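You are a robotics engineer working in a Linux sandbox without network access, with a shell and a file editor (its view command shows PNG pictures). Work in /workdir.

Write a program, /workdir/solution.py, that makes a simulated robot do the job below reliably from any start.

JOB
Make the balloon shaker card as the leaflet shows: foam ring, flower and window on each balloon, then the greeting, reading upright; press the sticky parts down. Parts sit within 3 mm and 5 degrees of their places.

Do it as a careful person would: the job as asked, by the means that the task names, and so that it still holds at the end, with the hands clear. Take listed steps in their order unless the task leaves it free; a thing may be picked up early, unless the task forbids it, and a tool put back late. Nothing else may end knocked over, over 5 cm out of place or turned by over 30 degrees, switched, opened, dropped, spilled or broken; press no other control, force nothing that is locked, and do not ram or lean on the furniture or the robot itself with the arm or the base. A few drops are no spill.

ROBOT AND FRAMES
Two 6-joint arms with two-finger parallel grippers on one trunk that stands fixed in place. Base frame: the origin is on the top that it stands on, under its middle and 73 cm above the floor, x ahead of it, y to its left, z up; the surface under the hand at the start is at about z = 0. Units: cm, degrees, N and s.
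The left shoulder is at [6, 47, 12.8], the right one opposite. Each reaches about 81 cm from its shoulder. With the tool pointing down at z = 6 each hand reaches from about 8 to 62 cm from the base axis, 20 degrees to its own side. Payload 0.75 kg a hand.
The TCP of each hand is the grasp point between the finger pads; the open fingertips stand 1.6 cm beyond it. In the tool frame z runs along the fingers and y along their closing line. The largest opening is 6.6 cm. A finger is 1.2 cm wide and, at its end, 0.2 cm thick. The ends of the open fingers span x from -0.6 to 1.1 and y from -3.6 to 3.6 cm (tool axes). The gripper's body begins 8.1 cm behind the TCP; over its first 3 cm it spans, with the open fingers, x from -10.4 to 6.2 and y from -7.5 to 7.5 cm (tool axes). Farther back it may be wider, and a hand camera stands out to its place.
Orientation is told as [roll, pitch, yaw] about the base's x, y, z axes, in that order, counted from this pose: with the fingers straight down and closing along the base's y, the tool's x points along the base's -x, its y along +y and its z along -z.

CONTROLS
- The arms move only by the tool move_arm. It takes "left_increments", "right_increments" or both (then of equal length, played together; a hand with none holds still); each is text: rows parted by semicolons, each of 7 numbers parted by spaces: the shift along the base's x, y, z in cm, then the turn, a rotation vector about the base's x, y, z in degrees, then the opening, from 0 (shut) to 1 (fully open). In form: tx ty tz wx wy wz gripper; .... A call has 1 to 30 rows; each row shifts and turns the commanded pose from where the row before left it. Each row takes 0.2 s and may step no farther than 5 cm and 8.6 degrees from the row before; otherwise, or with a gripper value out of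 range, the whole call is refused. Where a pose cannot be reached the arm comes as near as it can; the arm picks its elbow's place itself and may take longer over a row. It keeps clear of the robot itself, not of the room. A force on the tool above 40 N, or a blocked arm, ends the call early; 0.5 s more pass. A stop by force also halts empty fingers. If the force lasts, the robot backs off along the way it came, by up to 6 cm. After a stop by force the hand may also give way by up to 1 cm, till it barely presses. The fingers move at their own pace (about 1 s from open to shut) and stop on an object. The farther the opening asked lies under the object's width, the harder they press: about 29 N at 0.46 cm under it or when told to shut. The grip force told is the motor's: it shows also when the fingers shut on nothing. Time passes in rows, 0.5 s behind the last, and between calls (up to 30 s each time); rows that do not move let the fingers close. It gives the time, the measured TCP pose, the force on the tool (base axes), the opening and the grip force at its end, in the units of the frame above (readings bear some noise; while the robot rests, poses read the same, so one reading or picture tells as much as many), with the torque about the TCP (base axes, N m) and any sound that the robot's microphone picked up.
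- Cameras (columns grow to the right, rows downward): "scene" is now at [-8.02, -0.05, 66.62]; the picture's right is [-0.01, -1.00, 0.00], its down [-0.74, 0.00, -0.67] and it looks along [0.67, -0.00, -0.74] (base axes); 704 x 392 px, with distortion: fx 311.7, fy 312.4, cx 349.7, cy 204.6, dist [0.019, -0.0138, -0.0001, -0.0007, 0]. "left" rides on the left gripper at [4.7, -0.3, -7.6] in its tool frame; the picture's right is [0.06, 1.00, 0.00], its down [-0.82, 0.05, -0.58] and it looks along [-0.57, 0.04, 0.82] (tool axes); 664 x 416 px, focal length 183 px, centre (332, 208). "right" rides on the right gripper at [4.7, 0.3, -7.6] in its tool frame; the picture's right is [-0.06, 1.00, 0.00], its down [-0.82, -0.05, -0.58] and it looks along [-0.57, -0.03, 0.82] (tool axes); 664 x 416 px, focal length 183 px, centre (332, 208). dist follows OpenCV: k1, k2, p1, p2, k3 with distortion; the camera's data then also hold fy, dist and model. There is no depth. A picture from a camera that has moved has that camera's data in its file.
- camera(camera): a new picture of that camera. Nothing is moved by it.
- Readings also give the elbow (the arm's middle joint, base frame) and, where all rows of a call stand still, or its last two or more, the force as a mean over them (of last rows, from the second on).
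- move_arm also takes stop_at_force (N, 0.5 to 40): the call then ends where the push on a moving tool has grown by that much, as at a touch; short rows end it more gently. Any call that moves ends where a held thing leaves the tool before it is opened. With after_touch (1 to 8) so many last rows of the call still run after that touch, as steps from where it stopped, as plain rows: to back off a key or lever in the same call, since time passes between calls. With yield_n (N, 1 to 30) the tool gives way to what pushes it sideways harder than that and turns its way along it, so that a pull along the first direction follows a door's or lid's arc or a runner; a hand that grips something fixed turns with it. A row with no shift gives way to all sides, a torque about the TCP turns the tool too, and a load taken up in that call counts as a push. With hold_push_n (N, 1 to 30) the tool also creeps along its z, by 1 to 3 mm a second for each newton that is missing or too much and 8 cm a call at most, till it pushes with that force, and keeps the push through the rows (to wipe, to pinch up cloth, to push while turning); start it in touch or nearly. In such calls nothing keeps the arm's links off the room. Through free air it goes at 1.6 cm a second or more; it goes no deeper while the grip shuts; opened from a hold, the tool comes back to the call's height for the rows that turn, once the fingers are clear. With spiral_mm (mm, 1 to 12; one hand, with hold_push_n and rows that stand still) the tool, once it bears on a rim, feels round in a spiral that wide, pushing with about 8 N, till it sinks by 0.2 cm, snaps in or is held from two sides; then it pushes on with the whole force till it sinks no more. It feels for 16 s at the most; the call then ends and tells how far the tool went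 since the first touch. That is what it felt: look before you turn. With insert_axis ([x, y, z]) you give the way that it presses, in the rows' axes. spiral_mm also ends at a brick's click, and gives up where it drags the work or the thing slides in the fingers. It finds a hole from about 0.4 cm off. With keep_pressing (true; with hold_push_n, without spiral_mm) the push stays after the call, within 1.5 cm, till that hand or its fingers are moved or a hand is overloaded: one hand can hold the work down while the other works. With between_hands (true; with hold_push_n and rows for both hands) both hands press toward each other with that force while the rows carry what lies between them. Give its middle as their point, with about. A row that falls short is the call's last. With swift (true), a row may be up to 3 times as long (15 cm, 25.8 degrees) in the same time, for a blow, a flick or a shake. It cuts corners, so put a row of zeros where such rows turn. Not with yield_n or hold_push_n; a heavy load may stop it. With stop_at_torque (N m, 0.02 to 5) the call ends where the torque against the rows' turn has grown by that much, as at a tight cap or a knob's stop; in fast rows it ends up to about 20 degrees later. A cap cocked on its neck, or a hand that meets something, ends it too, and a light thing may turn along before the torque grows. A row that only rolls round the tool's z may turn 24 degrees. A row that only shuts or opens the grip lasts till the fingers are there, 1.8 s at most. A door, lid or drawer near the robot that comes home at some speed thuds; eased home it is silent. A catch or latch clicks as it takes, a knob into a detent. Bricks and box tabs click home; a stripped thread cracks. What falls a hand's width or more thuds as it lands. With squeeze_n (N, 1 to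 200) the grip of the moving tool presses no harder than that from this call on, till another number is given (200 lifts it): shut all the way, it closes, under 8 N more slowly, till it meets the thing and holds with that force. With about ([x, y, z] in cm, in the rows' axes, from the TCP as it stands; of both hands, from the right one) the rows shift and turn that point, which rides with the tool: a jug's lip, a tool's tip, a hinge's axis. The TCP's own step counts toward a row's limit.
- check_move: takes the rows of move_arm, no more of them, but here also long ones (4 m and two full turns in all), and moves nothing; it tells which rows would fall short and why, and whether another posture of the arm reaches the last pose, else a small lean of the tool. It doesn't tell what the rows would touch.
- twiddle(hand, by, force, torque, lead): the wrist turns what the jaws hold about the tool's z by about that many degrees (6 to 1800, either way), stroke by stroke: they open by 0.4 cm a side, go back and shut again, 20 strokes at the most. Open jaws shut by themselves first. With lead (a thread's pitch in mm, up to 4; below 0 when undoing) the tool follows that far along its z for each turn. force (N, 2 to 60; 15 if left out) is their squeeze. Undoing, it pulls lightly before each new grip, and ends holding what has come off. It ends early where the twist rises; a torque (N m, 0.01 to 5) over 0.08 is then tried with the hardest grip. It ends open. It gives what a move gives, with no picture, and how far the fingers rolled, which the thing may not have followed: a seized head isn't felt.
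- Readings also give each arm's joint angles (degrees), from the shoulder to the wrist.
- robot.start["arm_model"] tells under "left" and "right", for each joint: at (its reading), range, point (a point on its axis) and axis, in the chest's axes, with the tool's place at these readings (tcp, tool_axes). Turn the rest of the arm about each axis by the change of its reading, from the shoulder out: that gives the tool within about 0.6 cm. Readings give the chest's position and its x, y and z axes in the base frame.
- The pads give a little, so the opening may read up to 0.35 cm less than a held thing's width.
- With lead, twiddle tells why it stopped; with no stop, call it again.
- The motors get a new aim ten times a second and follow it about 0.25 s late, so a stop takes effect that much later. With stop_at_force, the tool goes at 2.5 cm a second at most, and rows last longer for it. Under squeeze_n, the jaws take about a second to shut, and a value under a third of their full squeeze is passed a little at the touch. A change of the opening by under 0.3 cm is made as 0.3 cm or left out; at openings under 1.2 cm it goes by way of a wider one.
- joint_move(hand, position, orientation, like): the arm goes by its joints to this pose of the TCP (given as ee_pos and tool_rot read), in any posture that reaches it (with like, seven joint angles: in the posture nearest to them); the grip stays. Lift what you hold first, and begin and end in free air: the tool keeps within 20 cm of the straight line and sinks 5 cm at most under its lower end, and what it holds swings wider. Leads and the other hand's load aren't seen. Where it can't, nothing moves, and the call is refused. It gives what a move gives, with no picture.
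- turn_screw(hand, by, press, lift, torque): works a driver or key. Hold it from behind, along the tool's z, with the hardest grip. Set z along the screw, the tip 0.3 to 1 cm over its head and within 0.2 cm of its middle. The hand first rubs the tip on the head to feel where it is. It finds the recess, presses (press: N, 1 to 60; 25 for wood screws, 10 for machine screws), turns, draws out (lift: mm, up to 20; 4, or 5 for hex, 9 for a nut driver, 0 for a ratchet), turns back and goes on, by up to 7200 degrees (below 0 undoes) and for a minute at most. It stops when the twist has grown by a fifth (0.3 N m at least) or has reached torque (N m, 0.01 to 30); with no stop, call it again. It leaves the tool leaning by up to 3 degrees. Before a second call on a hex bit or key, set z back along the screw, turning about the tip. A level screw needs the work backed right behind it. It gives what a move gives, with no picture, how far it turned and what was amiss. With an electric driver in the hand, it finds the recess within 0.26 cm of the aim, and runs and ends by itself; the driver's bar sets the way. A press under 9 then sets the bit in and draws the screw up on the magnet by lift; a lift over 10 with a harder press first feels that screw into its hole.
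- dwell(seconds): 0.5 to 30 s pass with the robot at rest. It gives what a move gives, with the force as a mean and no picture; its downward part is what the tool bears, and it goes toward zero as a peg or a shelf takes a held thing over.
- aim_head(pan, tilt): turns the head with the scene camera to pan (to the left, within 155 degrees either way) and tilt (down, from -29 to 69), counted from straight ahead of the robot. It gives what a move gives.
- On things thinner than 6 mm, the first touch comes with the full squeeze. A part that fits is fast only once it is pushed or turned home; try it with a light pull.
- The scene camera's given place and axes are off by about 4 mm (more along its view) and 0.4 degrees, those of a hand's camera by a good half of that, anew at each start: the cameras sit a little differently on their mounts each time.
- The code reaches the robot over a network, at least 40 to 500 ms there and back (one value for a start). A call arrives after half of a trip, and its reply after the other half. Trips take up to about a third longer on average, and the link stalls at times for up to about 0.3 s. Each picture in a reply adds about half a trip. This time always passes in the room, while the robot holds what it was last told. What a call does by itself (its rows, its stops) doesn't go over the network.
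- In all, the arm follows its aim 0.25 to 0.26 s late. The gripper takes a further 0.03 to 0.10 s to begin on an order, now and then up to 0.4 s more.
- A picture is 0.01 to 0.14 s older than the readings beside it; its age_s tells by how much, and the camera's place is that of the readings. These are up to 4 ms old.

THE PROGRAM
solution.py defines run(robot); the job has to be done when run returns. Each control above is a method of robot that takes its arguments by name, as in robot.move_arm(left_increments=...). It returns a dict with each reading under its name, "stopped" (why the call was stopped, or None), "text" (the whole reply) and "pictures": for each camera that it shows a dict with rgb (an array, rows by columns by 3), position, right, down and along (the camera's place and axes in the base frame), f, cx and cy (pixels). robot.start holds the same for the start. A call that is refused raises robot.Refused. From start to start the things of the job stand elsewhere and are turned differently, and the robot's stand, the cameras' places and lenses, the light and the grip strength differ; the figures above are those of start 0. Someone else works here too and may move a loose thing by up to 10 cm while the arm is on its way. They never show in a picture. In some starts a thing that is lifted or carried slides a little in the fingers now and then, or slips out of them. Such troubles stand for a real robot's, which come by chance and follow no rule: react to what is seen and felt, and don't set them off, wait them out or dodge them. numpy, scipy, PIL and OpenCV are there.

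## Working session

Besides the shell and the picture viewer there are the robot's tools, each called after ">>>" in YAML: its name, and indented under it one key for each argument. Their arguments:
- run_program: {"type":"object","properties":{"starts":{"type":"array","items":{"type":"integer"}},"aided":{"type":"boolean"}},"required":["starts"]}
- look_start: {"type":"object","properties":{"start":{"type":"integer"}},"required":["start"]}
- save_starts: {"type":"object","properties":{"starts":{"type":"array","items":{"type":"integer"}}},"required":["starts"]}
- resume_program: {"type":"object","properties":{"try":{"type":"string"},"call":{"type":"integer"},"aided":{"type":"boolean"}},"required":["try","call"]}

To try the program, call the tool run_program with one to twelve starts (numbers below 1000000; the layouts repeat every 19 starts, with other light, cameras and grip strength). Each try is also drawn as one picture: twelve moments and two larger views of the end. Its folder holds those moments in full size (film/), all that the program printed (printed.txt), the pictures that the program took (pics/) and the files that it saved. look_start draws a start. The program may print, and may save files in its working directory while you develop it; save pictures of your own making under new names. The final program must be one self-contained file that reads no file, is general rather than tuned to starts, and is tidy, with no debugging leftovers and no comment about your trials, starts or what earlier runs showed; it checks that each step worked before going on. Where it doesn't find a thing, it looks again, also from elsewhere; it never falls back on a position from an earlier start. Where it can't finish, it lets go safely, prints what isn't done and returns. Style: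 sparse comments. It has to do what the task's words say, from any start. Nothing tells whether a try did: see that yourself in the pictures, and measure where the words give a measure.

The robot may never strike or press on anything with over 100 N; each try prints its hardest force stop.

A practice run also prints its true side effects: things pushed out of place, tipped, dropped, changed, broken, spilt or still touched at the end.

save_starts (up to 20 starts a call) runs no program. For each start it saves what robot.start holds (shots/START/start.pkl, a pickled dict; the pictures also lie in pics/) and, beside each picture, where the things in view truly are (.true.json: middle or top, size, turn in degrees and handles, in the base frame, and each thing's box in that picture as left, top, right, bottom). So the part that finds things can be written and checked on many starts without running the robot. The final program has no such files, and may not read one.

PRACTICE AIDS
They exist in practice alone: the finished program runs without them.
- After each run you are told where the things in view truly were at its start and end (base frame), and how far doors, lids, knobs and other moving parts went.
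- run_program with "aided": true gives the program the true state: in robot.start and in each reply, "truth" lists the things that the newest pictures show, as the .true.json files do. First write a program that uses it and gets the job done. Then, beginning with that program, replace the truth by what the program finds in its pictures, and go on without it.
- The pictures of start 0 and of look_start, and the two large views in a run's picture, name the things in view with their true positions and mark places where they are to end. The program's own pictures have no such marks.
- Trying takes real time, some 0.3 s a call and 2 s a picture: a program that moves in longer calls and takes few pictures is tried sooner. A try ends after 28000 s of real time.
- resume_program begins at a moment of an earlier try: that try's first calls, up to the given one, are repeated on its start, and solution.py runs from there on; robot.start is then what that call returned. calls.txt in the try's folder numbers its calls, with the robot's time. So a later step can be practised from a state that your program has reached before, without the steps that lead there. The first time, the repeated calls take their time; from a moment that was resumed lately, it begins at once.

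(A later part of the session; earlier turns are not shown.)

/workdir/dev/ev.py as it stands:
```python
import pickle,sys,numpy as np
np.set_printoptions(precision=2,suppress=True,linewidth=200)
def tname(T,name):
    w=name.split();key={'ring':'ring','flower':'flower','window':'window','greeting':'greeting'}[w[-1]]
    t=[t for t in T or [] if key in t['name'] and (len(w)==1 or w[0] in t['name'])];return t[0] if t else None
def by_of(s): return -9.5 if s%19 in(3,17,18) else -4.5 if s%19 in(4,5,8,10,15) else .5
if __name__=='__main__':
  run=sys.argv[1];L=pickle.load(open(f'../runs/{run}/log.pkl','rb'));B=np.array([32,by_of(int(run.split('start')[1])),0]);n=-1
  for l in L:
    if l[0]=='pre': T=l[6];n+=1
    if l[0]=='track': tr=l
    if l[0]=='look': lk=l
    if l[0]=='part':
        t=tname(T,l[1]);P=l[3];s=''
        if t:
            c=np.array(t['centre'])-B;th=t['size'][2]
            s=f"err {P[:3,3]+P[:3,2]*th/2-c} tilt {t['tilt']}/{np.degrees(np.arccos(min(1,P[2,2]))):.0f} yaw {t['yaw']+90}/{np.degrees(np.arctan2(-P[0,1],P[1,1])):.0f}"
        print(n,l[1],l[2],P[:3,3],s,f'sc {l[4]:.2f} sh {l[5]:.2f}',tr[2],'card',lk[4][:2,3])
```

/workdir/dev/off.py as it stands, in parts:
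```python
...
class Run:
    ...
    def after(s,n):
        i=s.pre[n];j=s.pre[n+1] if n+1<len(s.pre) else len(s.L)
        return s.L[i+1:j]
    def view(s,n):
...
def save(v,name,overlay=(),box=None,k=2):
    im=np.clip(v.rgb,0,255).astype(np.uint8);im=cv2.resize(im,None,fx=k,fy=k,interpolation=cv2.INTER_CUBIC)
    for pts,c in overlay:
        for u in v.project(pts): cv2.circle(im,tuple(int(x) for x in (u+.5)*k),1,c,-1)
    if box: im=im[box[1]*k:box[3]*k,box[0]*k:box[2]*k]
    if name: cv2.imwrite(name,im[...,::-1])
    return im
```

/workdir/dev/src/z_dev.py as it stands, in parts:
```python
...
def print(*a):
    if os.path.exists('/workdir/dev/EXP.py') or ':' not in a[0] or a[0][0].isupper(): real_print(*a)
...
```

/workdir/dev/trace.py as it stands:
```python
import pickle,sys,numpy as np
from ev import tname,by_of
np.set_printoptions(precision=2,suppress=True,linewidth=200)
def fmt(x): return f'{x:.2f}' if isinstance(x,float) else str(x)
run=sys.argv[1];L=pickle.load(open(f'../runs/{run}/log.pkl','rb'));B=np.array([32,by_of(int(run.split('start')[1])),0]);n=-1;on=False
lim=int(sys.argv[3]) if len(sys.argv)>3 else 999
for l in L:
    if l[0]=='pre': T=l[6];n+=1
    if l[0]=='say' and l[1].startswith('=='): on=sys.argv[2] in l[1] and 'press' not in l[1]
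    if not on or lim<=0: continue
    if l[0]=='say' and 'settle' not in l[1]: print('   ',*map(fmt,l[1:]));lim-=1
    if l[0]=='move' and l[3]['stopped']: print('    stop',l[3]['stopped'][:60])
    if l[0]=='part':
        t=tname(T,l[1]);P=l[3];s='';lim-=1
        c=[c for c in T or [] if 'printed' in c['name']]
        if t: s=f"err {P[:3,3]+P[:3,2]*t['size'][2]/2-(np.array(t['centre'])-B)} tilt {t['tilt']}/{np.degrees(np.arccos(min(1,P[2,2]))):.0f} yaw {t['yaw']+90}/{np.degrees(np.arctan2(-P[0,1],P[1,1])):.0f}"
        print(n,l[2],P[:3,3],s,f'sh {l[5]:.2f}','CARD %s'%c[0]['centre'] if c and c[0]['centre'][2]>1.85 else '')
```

```bash
cd /workdir/dev; python3 trace.py 033_start308 "teal window" 40 | tail -n +12 | cut -c1-165; echo; python3 trace.py 033_start304 "orange window" 60 | tail -n +36 | cut -c1-165; echo; python3 trace.py 033_start307 "red flower" 52 | grep -v "card offset" | tail -n +6| cut -c1-165
```

```text
    == mount teal window 503
    plan teal window right 45.00 4.00 -89.99 [ 0.23  0.23 -0.16] 6.20 0.00 263
119 astray [0.49 3.84 2.42] err [-0.01  0.04 -0.03] tilt 0/0 yaw -4.0/-0 sh 1.00 
120 astray [0.49 3.84 2.42] err [-0.01  0.04 -0.03] tilt 0/0 yaw -4.0/-0 sh 1.00 
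    closed 4.90
121 held [0.32 3.92 3.35] err [0.02 0.02 0.  ] tilt 0/0 yaw 1.0/-45 sh 0.96 
122 held [-0.04 -0.79  6.  ] err [-0.04  0.01 -0.05] tilt 1/1 yaw 90.0/45 sh 0.98 
123 held [ 0.13 -0.54  3.2 ] err [-0.07 -0.04 -0.05] tilt 0/0 yaw 91.0/45 sh 0.97 
124 held [ 0.1  -0.63  2.77] err [ 0.   -0.03  0.02] tilt 0/0 yaw 91.0/45 sh 0.85 
    down [-0.02 -0.05 -0.07 -0.41  0.21 -0.21]
125 lie [ 0.13 -0.6   2.3 ] err [ 0.03  0.   -0.15] tilt 0/0 yaw 91.0/0 sh 0.77 
    PLACED teal window 0.09 0.00

    search orange window [-1.84 -8.56  2.82] 1.00 [-0.54 -9.18  2.05]
145 astray [-0.54 -9.18  2.05] err [-0.04  0.01 -0.  ] tilt 10/10 yaw 38.0/179 sh 1.00 
    == mount orange window 664
    plan orange window right 90.00 0.00 -0.08 [ 0.    0.25 -0.19] 5.40 0.00 11
146 astray [-0.55 -9.19  2.05] err [-0.05  0.    0.  ] tilt 10/10 yaw 38.0/180 sh 0.99 
147 astray [-0.53 -9.19  2.05] err [-0.03  0.    0.  ] tilt 10/10 yaw 38.0/180 sh 0.86 
    closed 4.29
    TROUBLE orange window it has slipped from the fingers
    == search orange window 694
    search orange window [-0.49 -9.22  3.32] 0.47 [ -6.4  -14.89   2.8 ]
150 astray [ -6.57 -15.16   3.  ] err [ 3.13 -1.06 -2.25] tilt 95/2 yaw 151.0/0 sh 0.45 
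    == mount orange window 700
    plan orange window right 67.50 0.00 -0.07 [ 0.    0.   -0.24] 5.40 0.00 1
151 astray [ -6.57 -15.17   2.99] err [ 2.63 -0.67 -2.26] tilt 94/1 yaw 151.0/0 sh 0.44 
152 astray [ -6.64 -15.29   2.93] err [ 1.26 -0.7   0.08] tilt 180/7 yaw 117.0/0 sh 0.38 
    closed 2.16
    TROUBLE orange window the fingers have missed it
    == search orange window 710
    search orange window [ -6.64 -15.29   2.93] 0.40 [ -6.56 -15.15   2.95]
    search orange window [ -1.79 -14.58   2.72] 0.42 [ -6.39 -15.14   2.98]
    search orange window [  3.06 -13.87   2.51] 0.42 [ -6.39 -15.14   2.98]
    search orange window [ 1.8  23.4   2.15] 0.48 [ 1.48 23.54  2.6 ]
157 astray [ 1.47 23.54  2.6 ] err [  5.37  61.24 -20.35] tilt 95/0 yaw -11.0/-0 sh 0.44 
    == mount orange window 730
    plan orange window left -90.00 28.00 -0.07 [ 0.   -0.06  0.  ] 5.40 0.02 945
158 astray [ 1.5  23.52  2.55] err [  5.4   61.31 -20.4 ] tilt 95/2 yaw -10.0/-0 sh 0.45 

89 held [ 1.6  30.59  5.88] err [-0.    0.   -0.07] tilt 0/5 yaw 0.0/1 sh 0.88 
    DROPPED red flower 0.53
    TROUBLE red flower it has slipped from the fingers
    == search red flower 407
    search red flower [-1.24 -5.24  4.28] 0.30 False
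    search red flower [-0.78  0.71  4.  ] 0.32 [0.2  6.14 2.22]
    search red flower [-0.32  6.65  3.72] 0.99 [0.07 9.1  1.78]
94 astray [0.07 9.08 1.78] err [-0.03  0.1  -0.07] tilt 6/5 yaw 0.0/0 sh 1.00 
    == mount red flower 422
    plan red flower right 67.50 0.00 0.37 [0.   0.   0.07] 3.00 0.00 1
95 astray [0.08 9.09 1.78] err [-0.02  0.1  -0.07] tilt 6/5 yaw 0.0/1 sh 1.00 
96 astray [0.08 9.06 1.78] err [-0.02  0.08 -0.07] tilt 6/5 yaw 0.0/1 sh 1.00 
    stop stopped in row 2 (right hand): the force on the tool passed 
    TROUBLE red flower stopped in row 2 (right hand): the force on the tool passed its limit at 40 N (the readings are from after the stop); the commanded pose is no
    == search red flower 431
    search red flower [0.08 9.06 1.78] 1.00 [-0.16  9.16  1.77]
98 astray [-0.16  9.16  1.77] err [0.04 0.07 0.02] tilt 6/5 yaw 5.0/5 sh 1.00 
    == mount red flower 435
    plan red flower right 67.50 0.00 5.40 [0.   0.   0.07] 3.00 0.00 1
99 astray [-0.18  9.15  1.77] err [0.02 0.07 0.02] tilt 6/5 yaw 5.0/5 sh 1.00 
100 astray [-0.19  9.16  1.77] err [0.01 0.07 0.02] tilt 6/5 yaw 5.0/5 sh 1.00 
    closed 0.00
    TROUBLE red flower the fingers have missed it
    == search red flower 460
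    search red flower [-0.19  9.16  1.77] 1.00 [-0.18  9.19  1.77]
102 astray [-0.18  9.19  1.77] err [0.02 0.   0.02] tilt 6/5 yaw 5.0/5 sh 1.00 
    == mount red flower 466
    plan red flower right 67.50 0.00 5.41 [0.   0.   0.07] 3.00 0.00 1
103 astray [-0.18  9.19  1.77] err [0.02 0.01 0.02] tilt 6/5 yaw 5.0/5 sh 1.00 
104 astray [-0.19  9.17  1.77] err [ 0.01 -0.01  0.02] tilt 6/5 yaw 5.0/5 sh 0.97 
    closed 0.00
    TROUBLE red flower the fingers have missed it
    == search red flower 478
    search red flower [-0.19  9.17  1.77] 0.94 [-1.4   9.79  1.66]
106 astray [-1.4   9.79  1.66] err [-0.    0.24 -0.3 ] tilt 20/17 yaw 50.0/4 sh 0.95 CARD [29.1, -9.2, 1.9]
    == mount red flower 483
    plan red flower right 90.00 12.00 3.79 [-0.   -0.04  0.11] 3.00 0.00 12
107 astray [-1.42  9.77  1.65] err [-0.02  0.21 -0.31] tilt 20/17 yaw 50.0/4 sh 0.95 CARD [29.1, -9.2, 1.9]
108 astray [-1.43  9.79  1.69] err [-0.03  0.24 -0.26] tilt 20/18 yaw 50.0/4 sh 0.94 CARD [29.1, -9.2, 1.9]
    closed 1.75
109 held [-1.54  9.97  6.06] err [-0.04  0.1  -0.19] tilt 17/11 yaw 50.0/4 sh 0.79 CARD [29.1, -9.3, 1.9]
110 held [-1.14 -5.81  6.62] err [-0.04  0.17 -0.23] tilt 1/7 yaw 44.0/-1 sh 0.88 CARD [29.1, -9.3, 1.9]
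```

```bash
cd /workdir/dev; cat > t11.py <<'EOF'
from off import *
R=Run('033_start308');ims=[]
for n in range(109,130):
    l=R.L[R.pre[n]];T=l[6]
    print(n,[(t['name'][:7],t['centre'],t['yaw'],t['tilt']) for t in T if any(w in t['name'] for w in('printed','pink','teal','large'))],[m[1:] for m in R.after(n) if m[0]=='say' and m[1] in('PRESS','TROUBLE','card offset')])
    if n in(120,121,124,125): v,b=R.view(n);ims.append(save(v,None,box=(172,20,492,280),k=1))
cv2.imwrite('/tmp/a.png',np.hstack(ims)[...,::-1])
EOF
python3 t11.py | sed 's/np.float64//g' | cut -c1-250
```

```text
109 [('large s', [31.2, 0.7, 2.1], -90.0, 0), ('pink ba', [31.2, 0.8, 2.4], -89.0, 0), ('teal ba', [33.5, 19.0, 2.7], -90.0, 0), ('printed', [29.2, -4.5, 1.8], -90.0, 0)] []
110 [('large s', [31.2, 0.7, 2.1], -90.0, 0), ('pink ba', [31.2, 0.8, 2.4], -89.0, 0), ('teal ba', [33.5, 19.0, 2.7], -90.0, 0), ('printed', [29.2, -4.5, 1.8], -90.0, 0)] [('PRESS', 'pink window', (23.22))]
111 [('large s', [31.3, 0.8, 2.1], -90.0, 0), ('pink ba', [31.2, 0.9, 2.4], -89.0, 0), ('teal ba', [33.5, 19.0, 2.7], -90.0, 0), ('printed', [29.2, -4.5, 1.8], -90.0, 0)] [('PRESS', 'pink window', (19.88))]
112 [('large s', [31.2, 0.8, 2.1], -90.0, 0), ('pink ba', [31.1, 0.9, 2.4], -89.0, 0), ('teal ba', [33.5, 19.0, 2.7], -90.0, 0), ('printed', [29.2, -4.5, 1.8], -90.0, 0)] []
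113 [('large s', [31.2, 0.8, 2.1], -90.0, 0), ('pink ba', [31.1, 0.9, 2.4], -89.0, 0), ('teal ba', [33.5, 19.0, 2.7], -90.0, 0), ('printed', [29.2, -4.5, 1.8], -90.0, 0)] []
114 [('large s', [31.2, 0.8, 2.1], -90.0, 0), ('pink ba', [31.1, 0.9, 2.4], -89.0, 0), ('teal ba', [33.5, 19.0, 2.7], -90.0, 0), ('printed', [29.2, -4.5, 1.8], -90.0, 0)] []
115 [('large s', [31.2, 0.8, 2.1], -90.0, 0), ('pink ba', [31.1, 0.9, 2.4], -89.0, 0), ('teal ba', [33.6, 18.9, 6.1], -90.0, 0), ('printed', [29.2, -4.5, 1.8], -90.0, 0)] []
116 [('large s', [31.2, 0.8, 2.1], -90.0, 0), ('pink ba', [31.1, 0.9, 2.4], -89.0, 0), ('teal ba', [32.5, -0.7, 2.5], -94.0, 0), ('printed', [29.2, -4.5, 1.8], -90.0, 0)] [('TROUBLE', 'teal window', 'it has slipped from the fingers')]
117 [('large s', [31.2, 0.8, 2.1], -90.0, 0), ('pink ba', [31.1, 0.9, 2.4], -89.0, 0), ('teal ba', [32.5, -0.7, 2.5], -94.0, 0), ('printed', [29.2, -4.5, 1.8], -90.0, 0)] []
118 [('large s', [31.2, 0.8, 2.1], -90.0, 0), ('pink ba', [31.1, 0.9, 2.4], -89.0, 0), ('teal ba', [32.5, -0.7, 2.5], -94.0, 0), ('printed', [29.2, -4.5, 1.8], -90.0, 0)] []
119 [('large s', [31.2, 0.8, 2.1], -90.0, 0), ('pink ba', [31.1, 0.9, 2.4], -89.0, 0), ('teal ba', [32.5, -0.7, 2.5], -94.0, 0), ('printed', [29.2, -4.5, 1.8], -90.0, 0)] []
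120 [('large s', [31.2, 0.8, 2.1], -90.0, 0), ('pink ba', [31.1, 0.9, 2.4], -89.0, 0), ('teal ba', [32.5, -0.7, 2.5], -94.0, 0), ('printed', [29.2, -4.5, 1.8], -90.0, 0)] []
121 [('large s', [31.2, 0.8, 2.1], -90.0, 0), ('pink ba', [31.0, 0.7, 3.3], -89.0, 0), ('teal ba', [32.3, -0.6, 3.4], -89.0, 0), ('printed', [29.2, -4.5, 1.8], -90.0, 0)] []
122 [('large s', [31.2, 0.8, 2.1], -90.0, 0), ('pink ba', [30.7, -6.6, 6.0], 1.0, 1), ('teal ba', [32.0, -5.3, 6.1], 0.0, 1), ('printed', [29.2, -4.5, 1.8], -90.0, 0)] []
123 [('large s', [31.2, 0.8, 2.1], -90.0, 0), ('pink ba', [30.9, -6.4, 3.1], 1.0, 0), ('teal ba', [32.2, -5.0, 3.3], 1.0, 0), ('printed', [29.2, -4.5, 1.8], -90.0, 0)] []
124 [('large s', [31.2, 0.8, 2.1], -90.0, 0), ('pink ba', [30.8, -6.5, 2.7], 1.0, 0), ('teal ba', [32.1, -5.1, 2.8], 1.0, 0), ('printed', [29.2, -4.5, 1.8], -90.0, 0)] []
125 [('large s', [31.2, 0.8, 2.1], -90.0, 0), ('pink ba', [30.8, -6.4, 2.4], 1.0, 0), ('teal ba', [32.1, -5.1, 2.5], 1.0, 0), ('printed', [29.2, -4.5, 1.8], -90.0, 0)] []
126 [('large s', [31.2, 0.8, 2.1], -90.0, 0), ('pink ba', [30.8, -6.4, 2.4], 1.0, 0), ('teal ba', [32.1, -5.1, 2.5], 1.0, 0), ('printed', [29.2, -4.5, 1.8], -90.0, 0)] [('PRESS', 'teal window', (21.71))]
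127 [('large s', [31.2, 0.8, 2.1], -90.0, 0), ('pink ba', [30.8, -6.5, 2.4], 1.0, 0), ('teal ba', [32.1, -5.2, 2.5], 1.0, 0), ('printed', [29.2, -4.5, 1.8], -90.0, 0)] [('PRESS', 'teal window', (23.07))]
128 [('large s', [31.2, 0.8, 2.1], -90.0, 0), ('pink ba', [30.7, -6.6, 2.4], 1.0, 0), ('teal ba', [32.0, -5.3, 2.5], 1.0, 0), ('printed', [29.2, -4.5, 1.8], -90.0, 0)] []
129 [('large s', [31.2, 0.8, 2.1], -90.0, 0), ('pink ba', [30.7, -6.6, 2.4], 1.0, 0), ('teal ba', [32.0, -5.3, 2.5], 1.0, 0), ('printed', [29.2, -4.5, 1.8], -90.0, 0)] []
```

View /tmp/a.png

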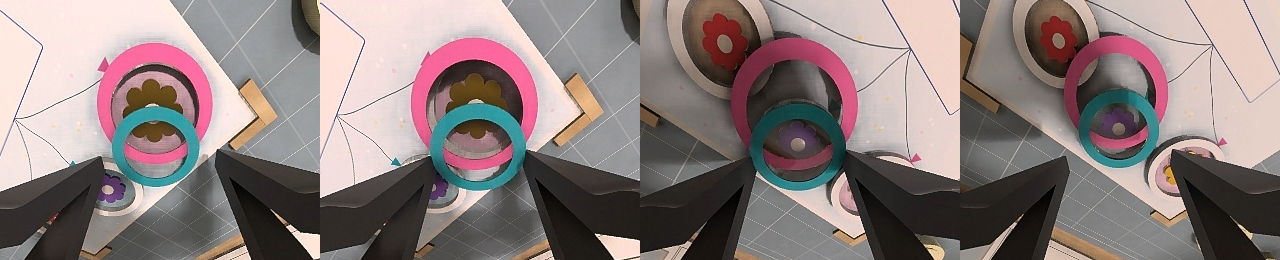

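```bash
cd /workdir/dev; ls -la . src; wc -l src/*; cat src/a_geom.py src/b_kit.py
```

```text
.:
total 301012
drwxr-xr-x 5 agent agent      4096 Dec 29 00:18 .
drwxr-xr-x 8 agent agent      4096 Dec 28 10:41 ..
-rw-r--r-- 1 agent agent        38 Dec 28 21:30 DROP.txt
-rw-r--r-- 1 agent agent       524 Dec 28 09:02 an1.py
-rw-r--r-- 1 agent agent       898 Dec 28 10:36 an10.py
-rw-r--r-- 1 agent agent       664 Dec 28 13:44 an11.py
-rw-r--r-- 1 agent agent      1181 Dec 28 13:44 an12.py
-rw-r--r-- 1 agent agent      1763 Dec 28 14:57 an13.py
-rw-r--r-- 1 agent agent       649 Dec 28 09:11 an2.py
-rw-r--r-- 1 agent agent       321 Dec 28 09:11 an3.py
-rw-r--r-- 1 agent agent       571 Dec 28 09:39 an4.py
-rw-r--r-- 1 agent agent       816 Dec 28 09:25 an5.py
-rw-r--r-- 1 agent agent      1469 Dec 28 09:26 an6.py
-rw-r--r-- 1 agent agent      1151 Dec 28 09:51 an7.py
-rw-r--r-- 1 agent agent       404 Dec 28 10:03 an8.py
-rw-r--r-- 1 agent agent       991 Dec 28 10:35 an9.py
-rw-r--r-- 1 agent agent      7741 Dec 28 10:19 arm.py
-rw-r--r-- 1 agent agent  18000128 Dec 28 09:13 card.npy
-rw-r--r-- 1 agent agent      2070 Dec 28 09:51 col.py
-rw-r--r-- 1 agent agent        56 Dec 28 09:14 devlog.py
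-rw-r--r-- 1 agent agent      1051 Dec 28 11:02 ev.py
-rw-r--r-- 1 agent agent      1141 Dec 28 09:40 exp1.py
-rw-r--r-- 1 agent agent      1844 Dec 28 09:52 exp2.py
-rw-r--r-- 1 agent agent      2478 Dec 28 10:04 exp3.py
-rw-r--r-- 1 agent agent      2389 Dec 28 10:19 exp4.py
-rw-r--r-- 1 agent agent      1182 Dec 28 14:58 explib.py
-rw-r--r-- 1 agent agent      2821 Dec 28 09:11 fing.py
-rw-r--r-- 1 agent agent      3773 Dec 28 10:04 hand0.py
-rw-r--r-- 1 agent agent      1239 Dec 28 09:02 kin.py
-rw-r--r-- 1 agent agent       520 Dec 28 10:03 lk.py
-rw-r--r-- 1 agent agent       702 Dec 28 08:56 mont.py
-rw-r--r-- 1 agent agent      1089 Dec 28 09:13 mos.py
-rw-r--r-- 1 agent agent       444 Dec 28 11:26 mv.py
-rw-r--r-- 1 agent agent      1970 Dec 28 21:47 off.py
-rw-r--r-- 1 agent agent      1377 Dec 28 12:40 ov.py
-rw-r--r-- 1 agent agent  31363328 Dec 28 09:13 parts.npy
-rw-r--r-- 1 agent agent      1193 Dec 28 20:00 picks.py
-rw-r--r-- 1 agent agent      1041 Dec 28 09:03 rect0.py
-rw-r--r-- 1 agent agent      1911 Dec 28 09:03 rect1.py
-rw-r--r-- 1 agent agent       645 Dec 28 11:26 sc2.py
-rw-r--r-- 1 agent agent      1517 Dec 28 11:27 sc3.py
-rw-r--r-- 1 agent agent      1194 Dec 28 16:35 score.py
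-rw-r--r-- 1 agent agent      1321 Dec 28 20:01 slides.py
drwxr-xr-x 2 agent agent      4096 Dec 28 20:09 src
drwxr-xr-x 2 agent agent      4096 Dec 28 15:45 src_v20
drwxr-xr-x 2 agent agent      4096 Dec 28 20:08 src_v27
-rw-r--r-- 1 agent agent       480 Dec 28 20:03 t1.py
-rw-r--r-- 1 agent agent       634 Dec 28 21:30 t10.py
-rw-r--r-- 1 agent agent       470 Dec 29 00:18 t11.py
-rw-r--r-- 1 agent agent      1543 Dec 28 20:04 t2.py
-rw-r--r-- 1 agent agent       410 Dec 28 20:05 t3.py
-rw-r--r-- 1 agent agent       850 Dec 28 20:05 t4.py
-rw-r--r-- 1 agent agent      1109 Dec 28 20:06 t5.py
-rw-r--r-- 1 agent agent      1360 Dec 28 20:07 t6.py
-rw-r--r-- 1 agent agent       701 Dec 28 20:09 t7.py
-rw-r--r-- 1 agent agent       379 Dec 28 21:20 t8.py
-rw-r--r-- 1 agent agent       682 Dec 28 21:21 t9.py
-rw-r--r-- 1 agent agent       814 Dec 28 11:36 t_card.py
-rw-r--r-- 1 agent agent      1429 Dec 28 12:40 t_fl.py
-rw-r--r-- 1 agent agent       833 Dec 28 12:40 t_fl2.py
-rw-r--r-- 1 agent agent      1930 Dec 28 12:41 t_fl3.py
-rw-r--r-- 1 agent agent      1773 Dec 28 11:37 t_hand.py
-rw-r--r-- 1 agent agent      1722 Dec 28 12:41 t_ring.py
-rw-r--r-- 1 agent agent      1230 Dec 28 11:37 t_scene.py
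-rw-r--r-- 1 agent agent       828 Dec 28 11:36 t_sq.py
-rw-r--r-- 1 agent agent       894 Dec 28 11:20 tint.py
-rw-r--r-- 1 agent agent      1294 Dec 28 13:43 tr.py
-rw-r--r-- 1 agent agent      1138 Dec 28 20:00 trace.py
-rw-r--r-- 1 agent agent      2884 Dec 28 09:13 trk.py
-rw-r--r-- 1 agent agent 258573019 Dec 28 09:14 views.pkl
-rw-r--r-- 1 agent agent      7665 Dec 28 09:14 vis.py

src:
total 84
drwxr-xr-x 2 agent agent  4096 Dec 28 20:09 .
drwxr-xr-x 5 agent agent  4096 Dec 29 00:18 ..
-rw-r--r-- 1 agent agent  3250 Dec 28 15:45 a_geom.py
-rw-r--r-- 1 agent agent  4038 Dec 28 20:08 b_kit.py
-rw-r--r-- 1 agent agent 10635 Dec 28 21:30 c_vision.py
-rw-r--r-- 1 agent agent  8364 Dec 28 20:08 d_board.py
-rw-r--r-- 1 agent agent  9508 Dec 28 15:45 e_arm.py
-rw-r--r-- 1 agent agent  8362 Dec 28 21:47 f_hand.py
-rw-r--r-- 1 agent agent 15947 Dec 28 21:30 g_job.py
-rw-r--r-- 1 agent agent  3734 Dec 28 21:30 z_dev.py
  112 src/a_geom.py
  102 src/b_kit.py
  234 src/c_vision.py
  154 src/d_board.py
  191 src/e_arm.py
  180 src/f_hand.py
  345 src/g_job.py
   80 src/z_dev.py
 1398 total
"""Makes the balloon shaker card: foam rings, flowers, windows, then the greeting.

Lengths are in cm, angles in degrees, forces in N. Poses are 4 x 4 matrices, in the board frame
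(under the middle of the cutting mat) unless they belong to an arm.
"""
from contextlib import suppress
from dataclasses import dataclass
from itertools import product

import cv2
import numpy as np
from scipy.ndimage import gaussian_filter1d
from scipy.optimize import linprog
from scipy.spatial.transform import Rotation


class Trouble(Exception):
    """A step did not work."""


class Slip(Trouble):
    """The fingers felt their load go."""


# ---------------------------------------------------------------- geometry

UP = np.array([0.0, 0.0, 1.0])
inv = np.linalg.inv
norm = np.linalg.norm


def turn(rotvec):
    return Rotation.from_rotvec(rotvec, degrees=True).as_matrix()


def pose(rot=np.eye(3), pos=(0, 0, 0)):
    out = np.eye(4)
    out[:3, :3], out[:3, 3] = rot, pos
    return out


def flat(pos, yaw=0.0):
    return pose(turn(UP * yaw), pos)


def yaw_of(frame):
    return np.degrees(np.arctan2(-frame[0, 1], frame[1, 1]))


def tilt_of(frame):
    return np.degrees(np.arccos(min(abs(frame[2, 2]), 1.0)))


def apply(frame, points):
    return np.asarray(points) @ frame[:3, :3].T + frame[:3, 3]


def nudge(frame, step):
    """Shifts a frame by step[:3] and turns it in place by step[3:]."""
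    return pose(turn(step[3:]) @ frame[:3, :3], frame[:3, 3] + step[:3])


def raised(frame, by):
    return pose(frame[:3, :3], frame[:3, 3] + UP * by)


def at_height(frame, z):
    return raised(frame, z - frame[2, 3])


def levelled(frame, most=0.0):
    """The frame with its tilt cut down to most."""
    axis = np.cross(frame[:3, 2], UP)
    return nudge(frame, np.r_[0, 0, 0, axis / (norm(axis) + 1e-9) * max(tilt_of(frame) - most, 0)])


def apart(a, b):
    return norm((a - b)[:2, 3])


def gap(goal, frame):
    rotvec = Rotation.from_matrix(goal[:3, :3] @ frame[:3, :3].T).as_rotvec(degrees=True)
    return np.r_[goal[:3, 3] - frame[:3, 3], rotvec]


def wrap(angle, period=360.0):
    return (angle + period / 2) % period - period / 2


# An outline is an array of point pairs: a point on an edge and one just ahead, counterclockwise.

def segment(a, b, step=0.5, trim=0.0):
    a, b = np.array(a, float), np.array(b, float)
    length = norm(b - a)
    count = max(2, round((length - 2 * trim) / step))
    along = trim + (np.arange(count) + 0.5) / count * (length - 2 * trim)
    return a + (along[:, None] + [0, 0.01])[..., None] * (b - a) / length


def rectangle(half, z=0.0, step=0.5, trim=0.0):
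    corners = [(half[0] * i, half[1] * j, z) for i, j in ((1, -1), (1, 1), (-1, 1), (-1, -1), (1, -1))]
    return np.concatenate([segment(a, b, step, trim) for a, b in zip(corners, corners[1:])])


def arc(radius, centre=(0, 0, 0), start=0.0, end=360.0, count=72):
    angle = np.radians(start + (np.arange(count)[:, None] + 0.5) / count * (end - start) + [0, 0.3])
    return np.stack([np.cos(angle), np.sin(angle), 0 * angle], -1) * radius + centre


def petals(radius):
    petal = arc(0.3 * radius, (0.7 * radius, 0, 0), -70, 70, 9)
    return np.concatenate([apply(flat((0, 0, 0), angle), petal) for angle in range(0, 360, 45)])


# ---------------------------------------------------------------- the kit

MAT_Z, CARD_Z, STAND_Z = 1.7, 1.8, 2.6
MAT_HALF = np.array([12.0, 37.0])
CARD_HALF = np.array([6.35, 8.9])
GRID = 2.5
RING_THICK = 0.5
WHITE = (0.11, -0.06)


def tint_of(rgb):
    """Log red/green and log blue/green."""
    logs = np.log(rgb + 10)
    return logs[..., ::2] - logs[..., 1:2]


@dataclass(eq=False)
class Part:
    """A flat part. Its pose is that of its underside's middle; place is where it belongs on the card."""
    name: str
    kind: str
    half: float
    hole: float
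    thick: float
    tint: tuple  # against the mat's colour
    place: tuple
    half_length: float = 0.0
    pose: np.ndarray = None
    stand: np.ndarray = None
    astray: bool = False  # it may lie tilted, and on anything

    @property
    def reach(self):
        return max(self.half, self.half_length)

    @property
    def period(self):
        """The turn after which the part looks the same; None if it is round."""
        return {"flower": 45.0, "greeting": 360.0}.get(self.kind)

    def outline(self):
        if self.kind == "greeting":
            return rectangle((self.half, self.half_length), step=0.2, trim=0.1)
        if self.kind == "flower":
            return petals(self.half)
        return np.concatenate([arc(self.half), arc(self.hole)[:, ::-1]])

    def rim(self):
        return self.outline()[:, 0] if self.kind == "greeting" else arc(self.half, count=24)[:, 0]

    def beyond(self, xy):
        """How far points lie outside the part's rim."""
        if self.kind == "greeting":
            return (np.abs(xy) - (self.half, self.half_length)).max(-1)
        return norm(xy, axis=-1) - self.half * (0.93 if self.kind == "flower" else 1)

    def depth(self, xy):
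        """How far points lie outside the part's coloured face."""
        return np.maximum(self.beyond(xy), self.hole - norm(xy, axis=-1)) if self.hole else self.beyond(xy)

    def covers(self, xy):
        return (self.depth(xy) if self.kind == "ring" else self.beyond(xy)) < 0

    def likeness(self, rgb):
        """From 0 to 1: how much of the part's colour there is in balanced pixels."""
        tint, own = tint_of(rgb), np.array(self.tint, np.float32)
        if self.kind == "ring":
            return np.exp(-np.square(tint - own).sum(-1) / (2 * 0.07 ** 2)) * np.clip(rgb.mean(-1) / 65 - 2, 0.3, 1)
        along, aside = tint @ own / (own @ own), tint @ (own[::-1] * [-1, 1]) / (own @ own)
        return np.clip(1.3 * (along - 1.5 * np.abs(aside)) - 0.1, 0, 1).astype(np.float32)


def kit():
    """The parts, in the leaflet's order."""
    pink, teal, orange = (2.0, 5.3), (2.9, -0.7), (1.5, -5.8)
    return [
        Part("large ring", "ring", 2.8, 2.26, RING_THICK, WHITE, (*pink, 0)),
        Part("medium ring", "ring", 2.4, 1.86, RING_THICK, WHITE, (*teal, 0)),
        Part("small ring", "ring", 2.0, 1.46, RING_THICK, WHITE, (*orange, 0)),
        Part("gold flower", "flower", 1.6, 0.53, 0.3, (0.31, -1.2), (*pink, 0)),
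        Part("purple flower", "flower", 1.25, 0.42, 0.3, (0.47, 0.62), (*teal, 0)),
        Part("red flower", "flower", 0.9, 0.3, 0.3, (1.1, 0.05), (*orange, 0)),
        Part("pink window", "window", 2.9, 2.24, 0.12, (0.8, 0.33), (*pink, RING_THICK)),
        Part("teal window", "window", 2.5, 1.85, 0.12, (-0.85, 0.0), (*teal, RING_THICK)),
        Part("orange window", "window", 2.1, 1.43, 0.12, (0.57, -0.85), (*orange, RING_THICK)),
        Part("greeting", "greeting", 0.9, 0.0, 0.3, (-0.12, 0.52), (-4.4, 0.0, 0), half_length=4.2),
    ]


def grid_lines():
    x, y = MAT_HALF - 1
    xs = np.r_[-x, np.arange(-(x // GRID), x // GRID + 1) * GRID, x]
    ys = np.r_[-y, np.arange(-(y // GRID), y // GRID + 1) * GRID, y]
    return np.concatenate([segment((v, -y, MAT_Z), (v, y, MAT_Z), 0.62) for v in xs] +
                          [segment((-x, v, MAT_Z), (x, v, MAT_Z), 0.62) for v in ys])


MAT_GRID = grid_lines()
MAT_RIM = rectangle(MAT_HALF, MAT_Z, 0.6)
CARD_RIM = rectangle(CARD_HALF, 0.0, 0.3, 0.3)
```

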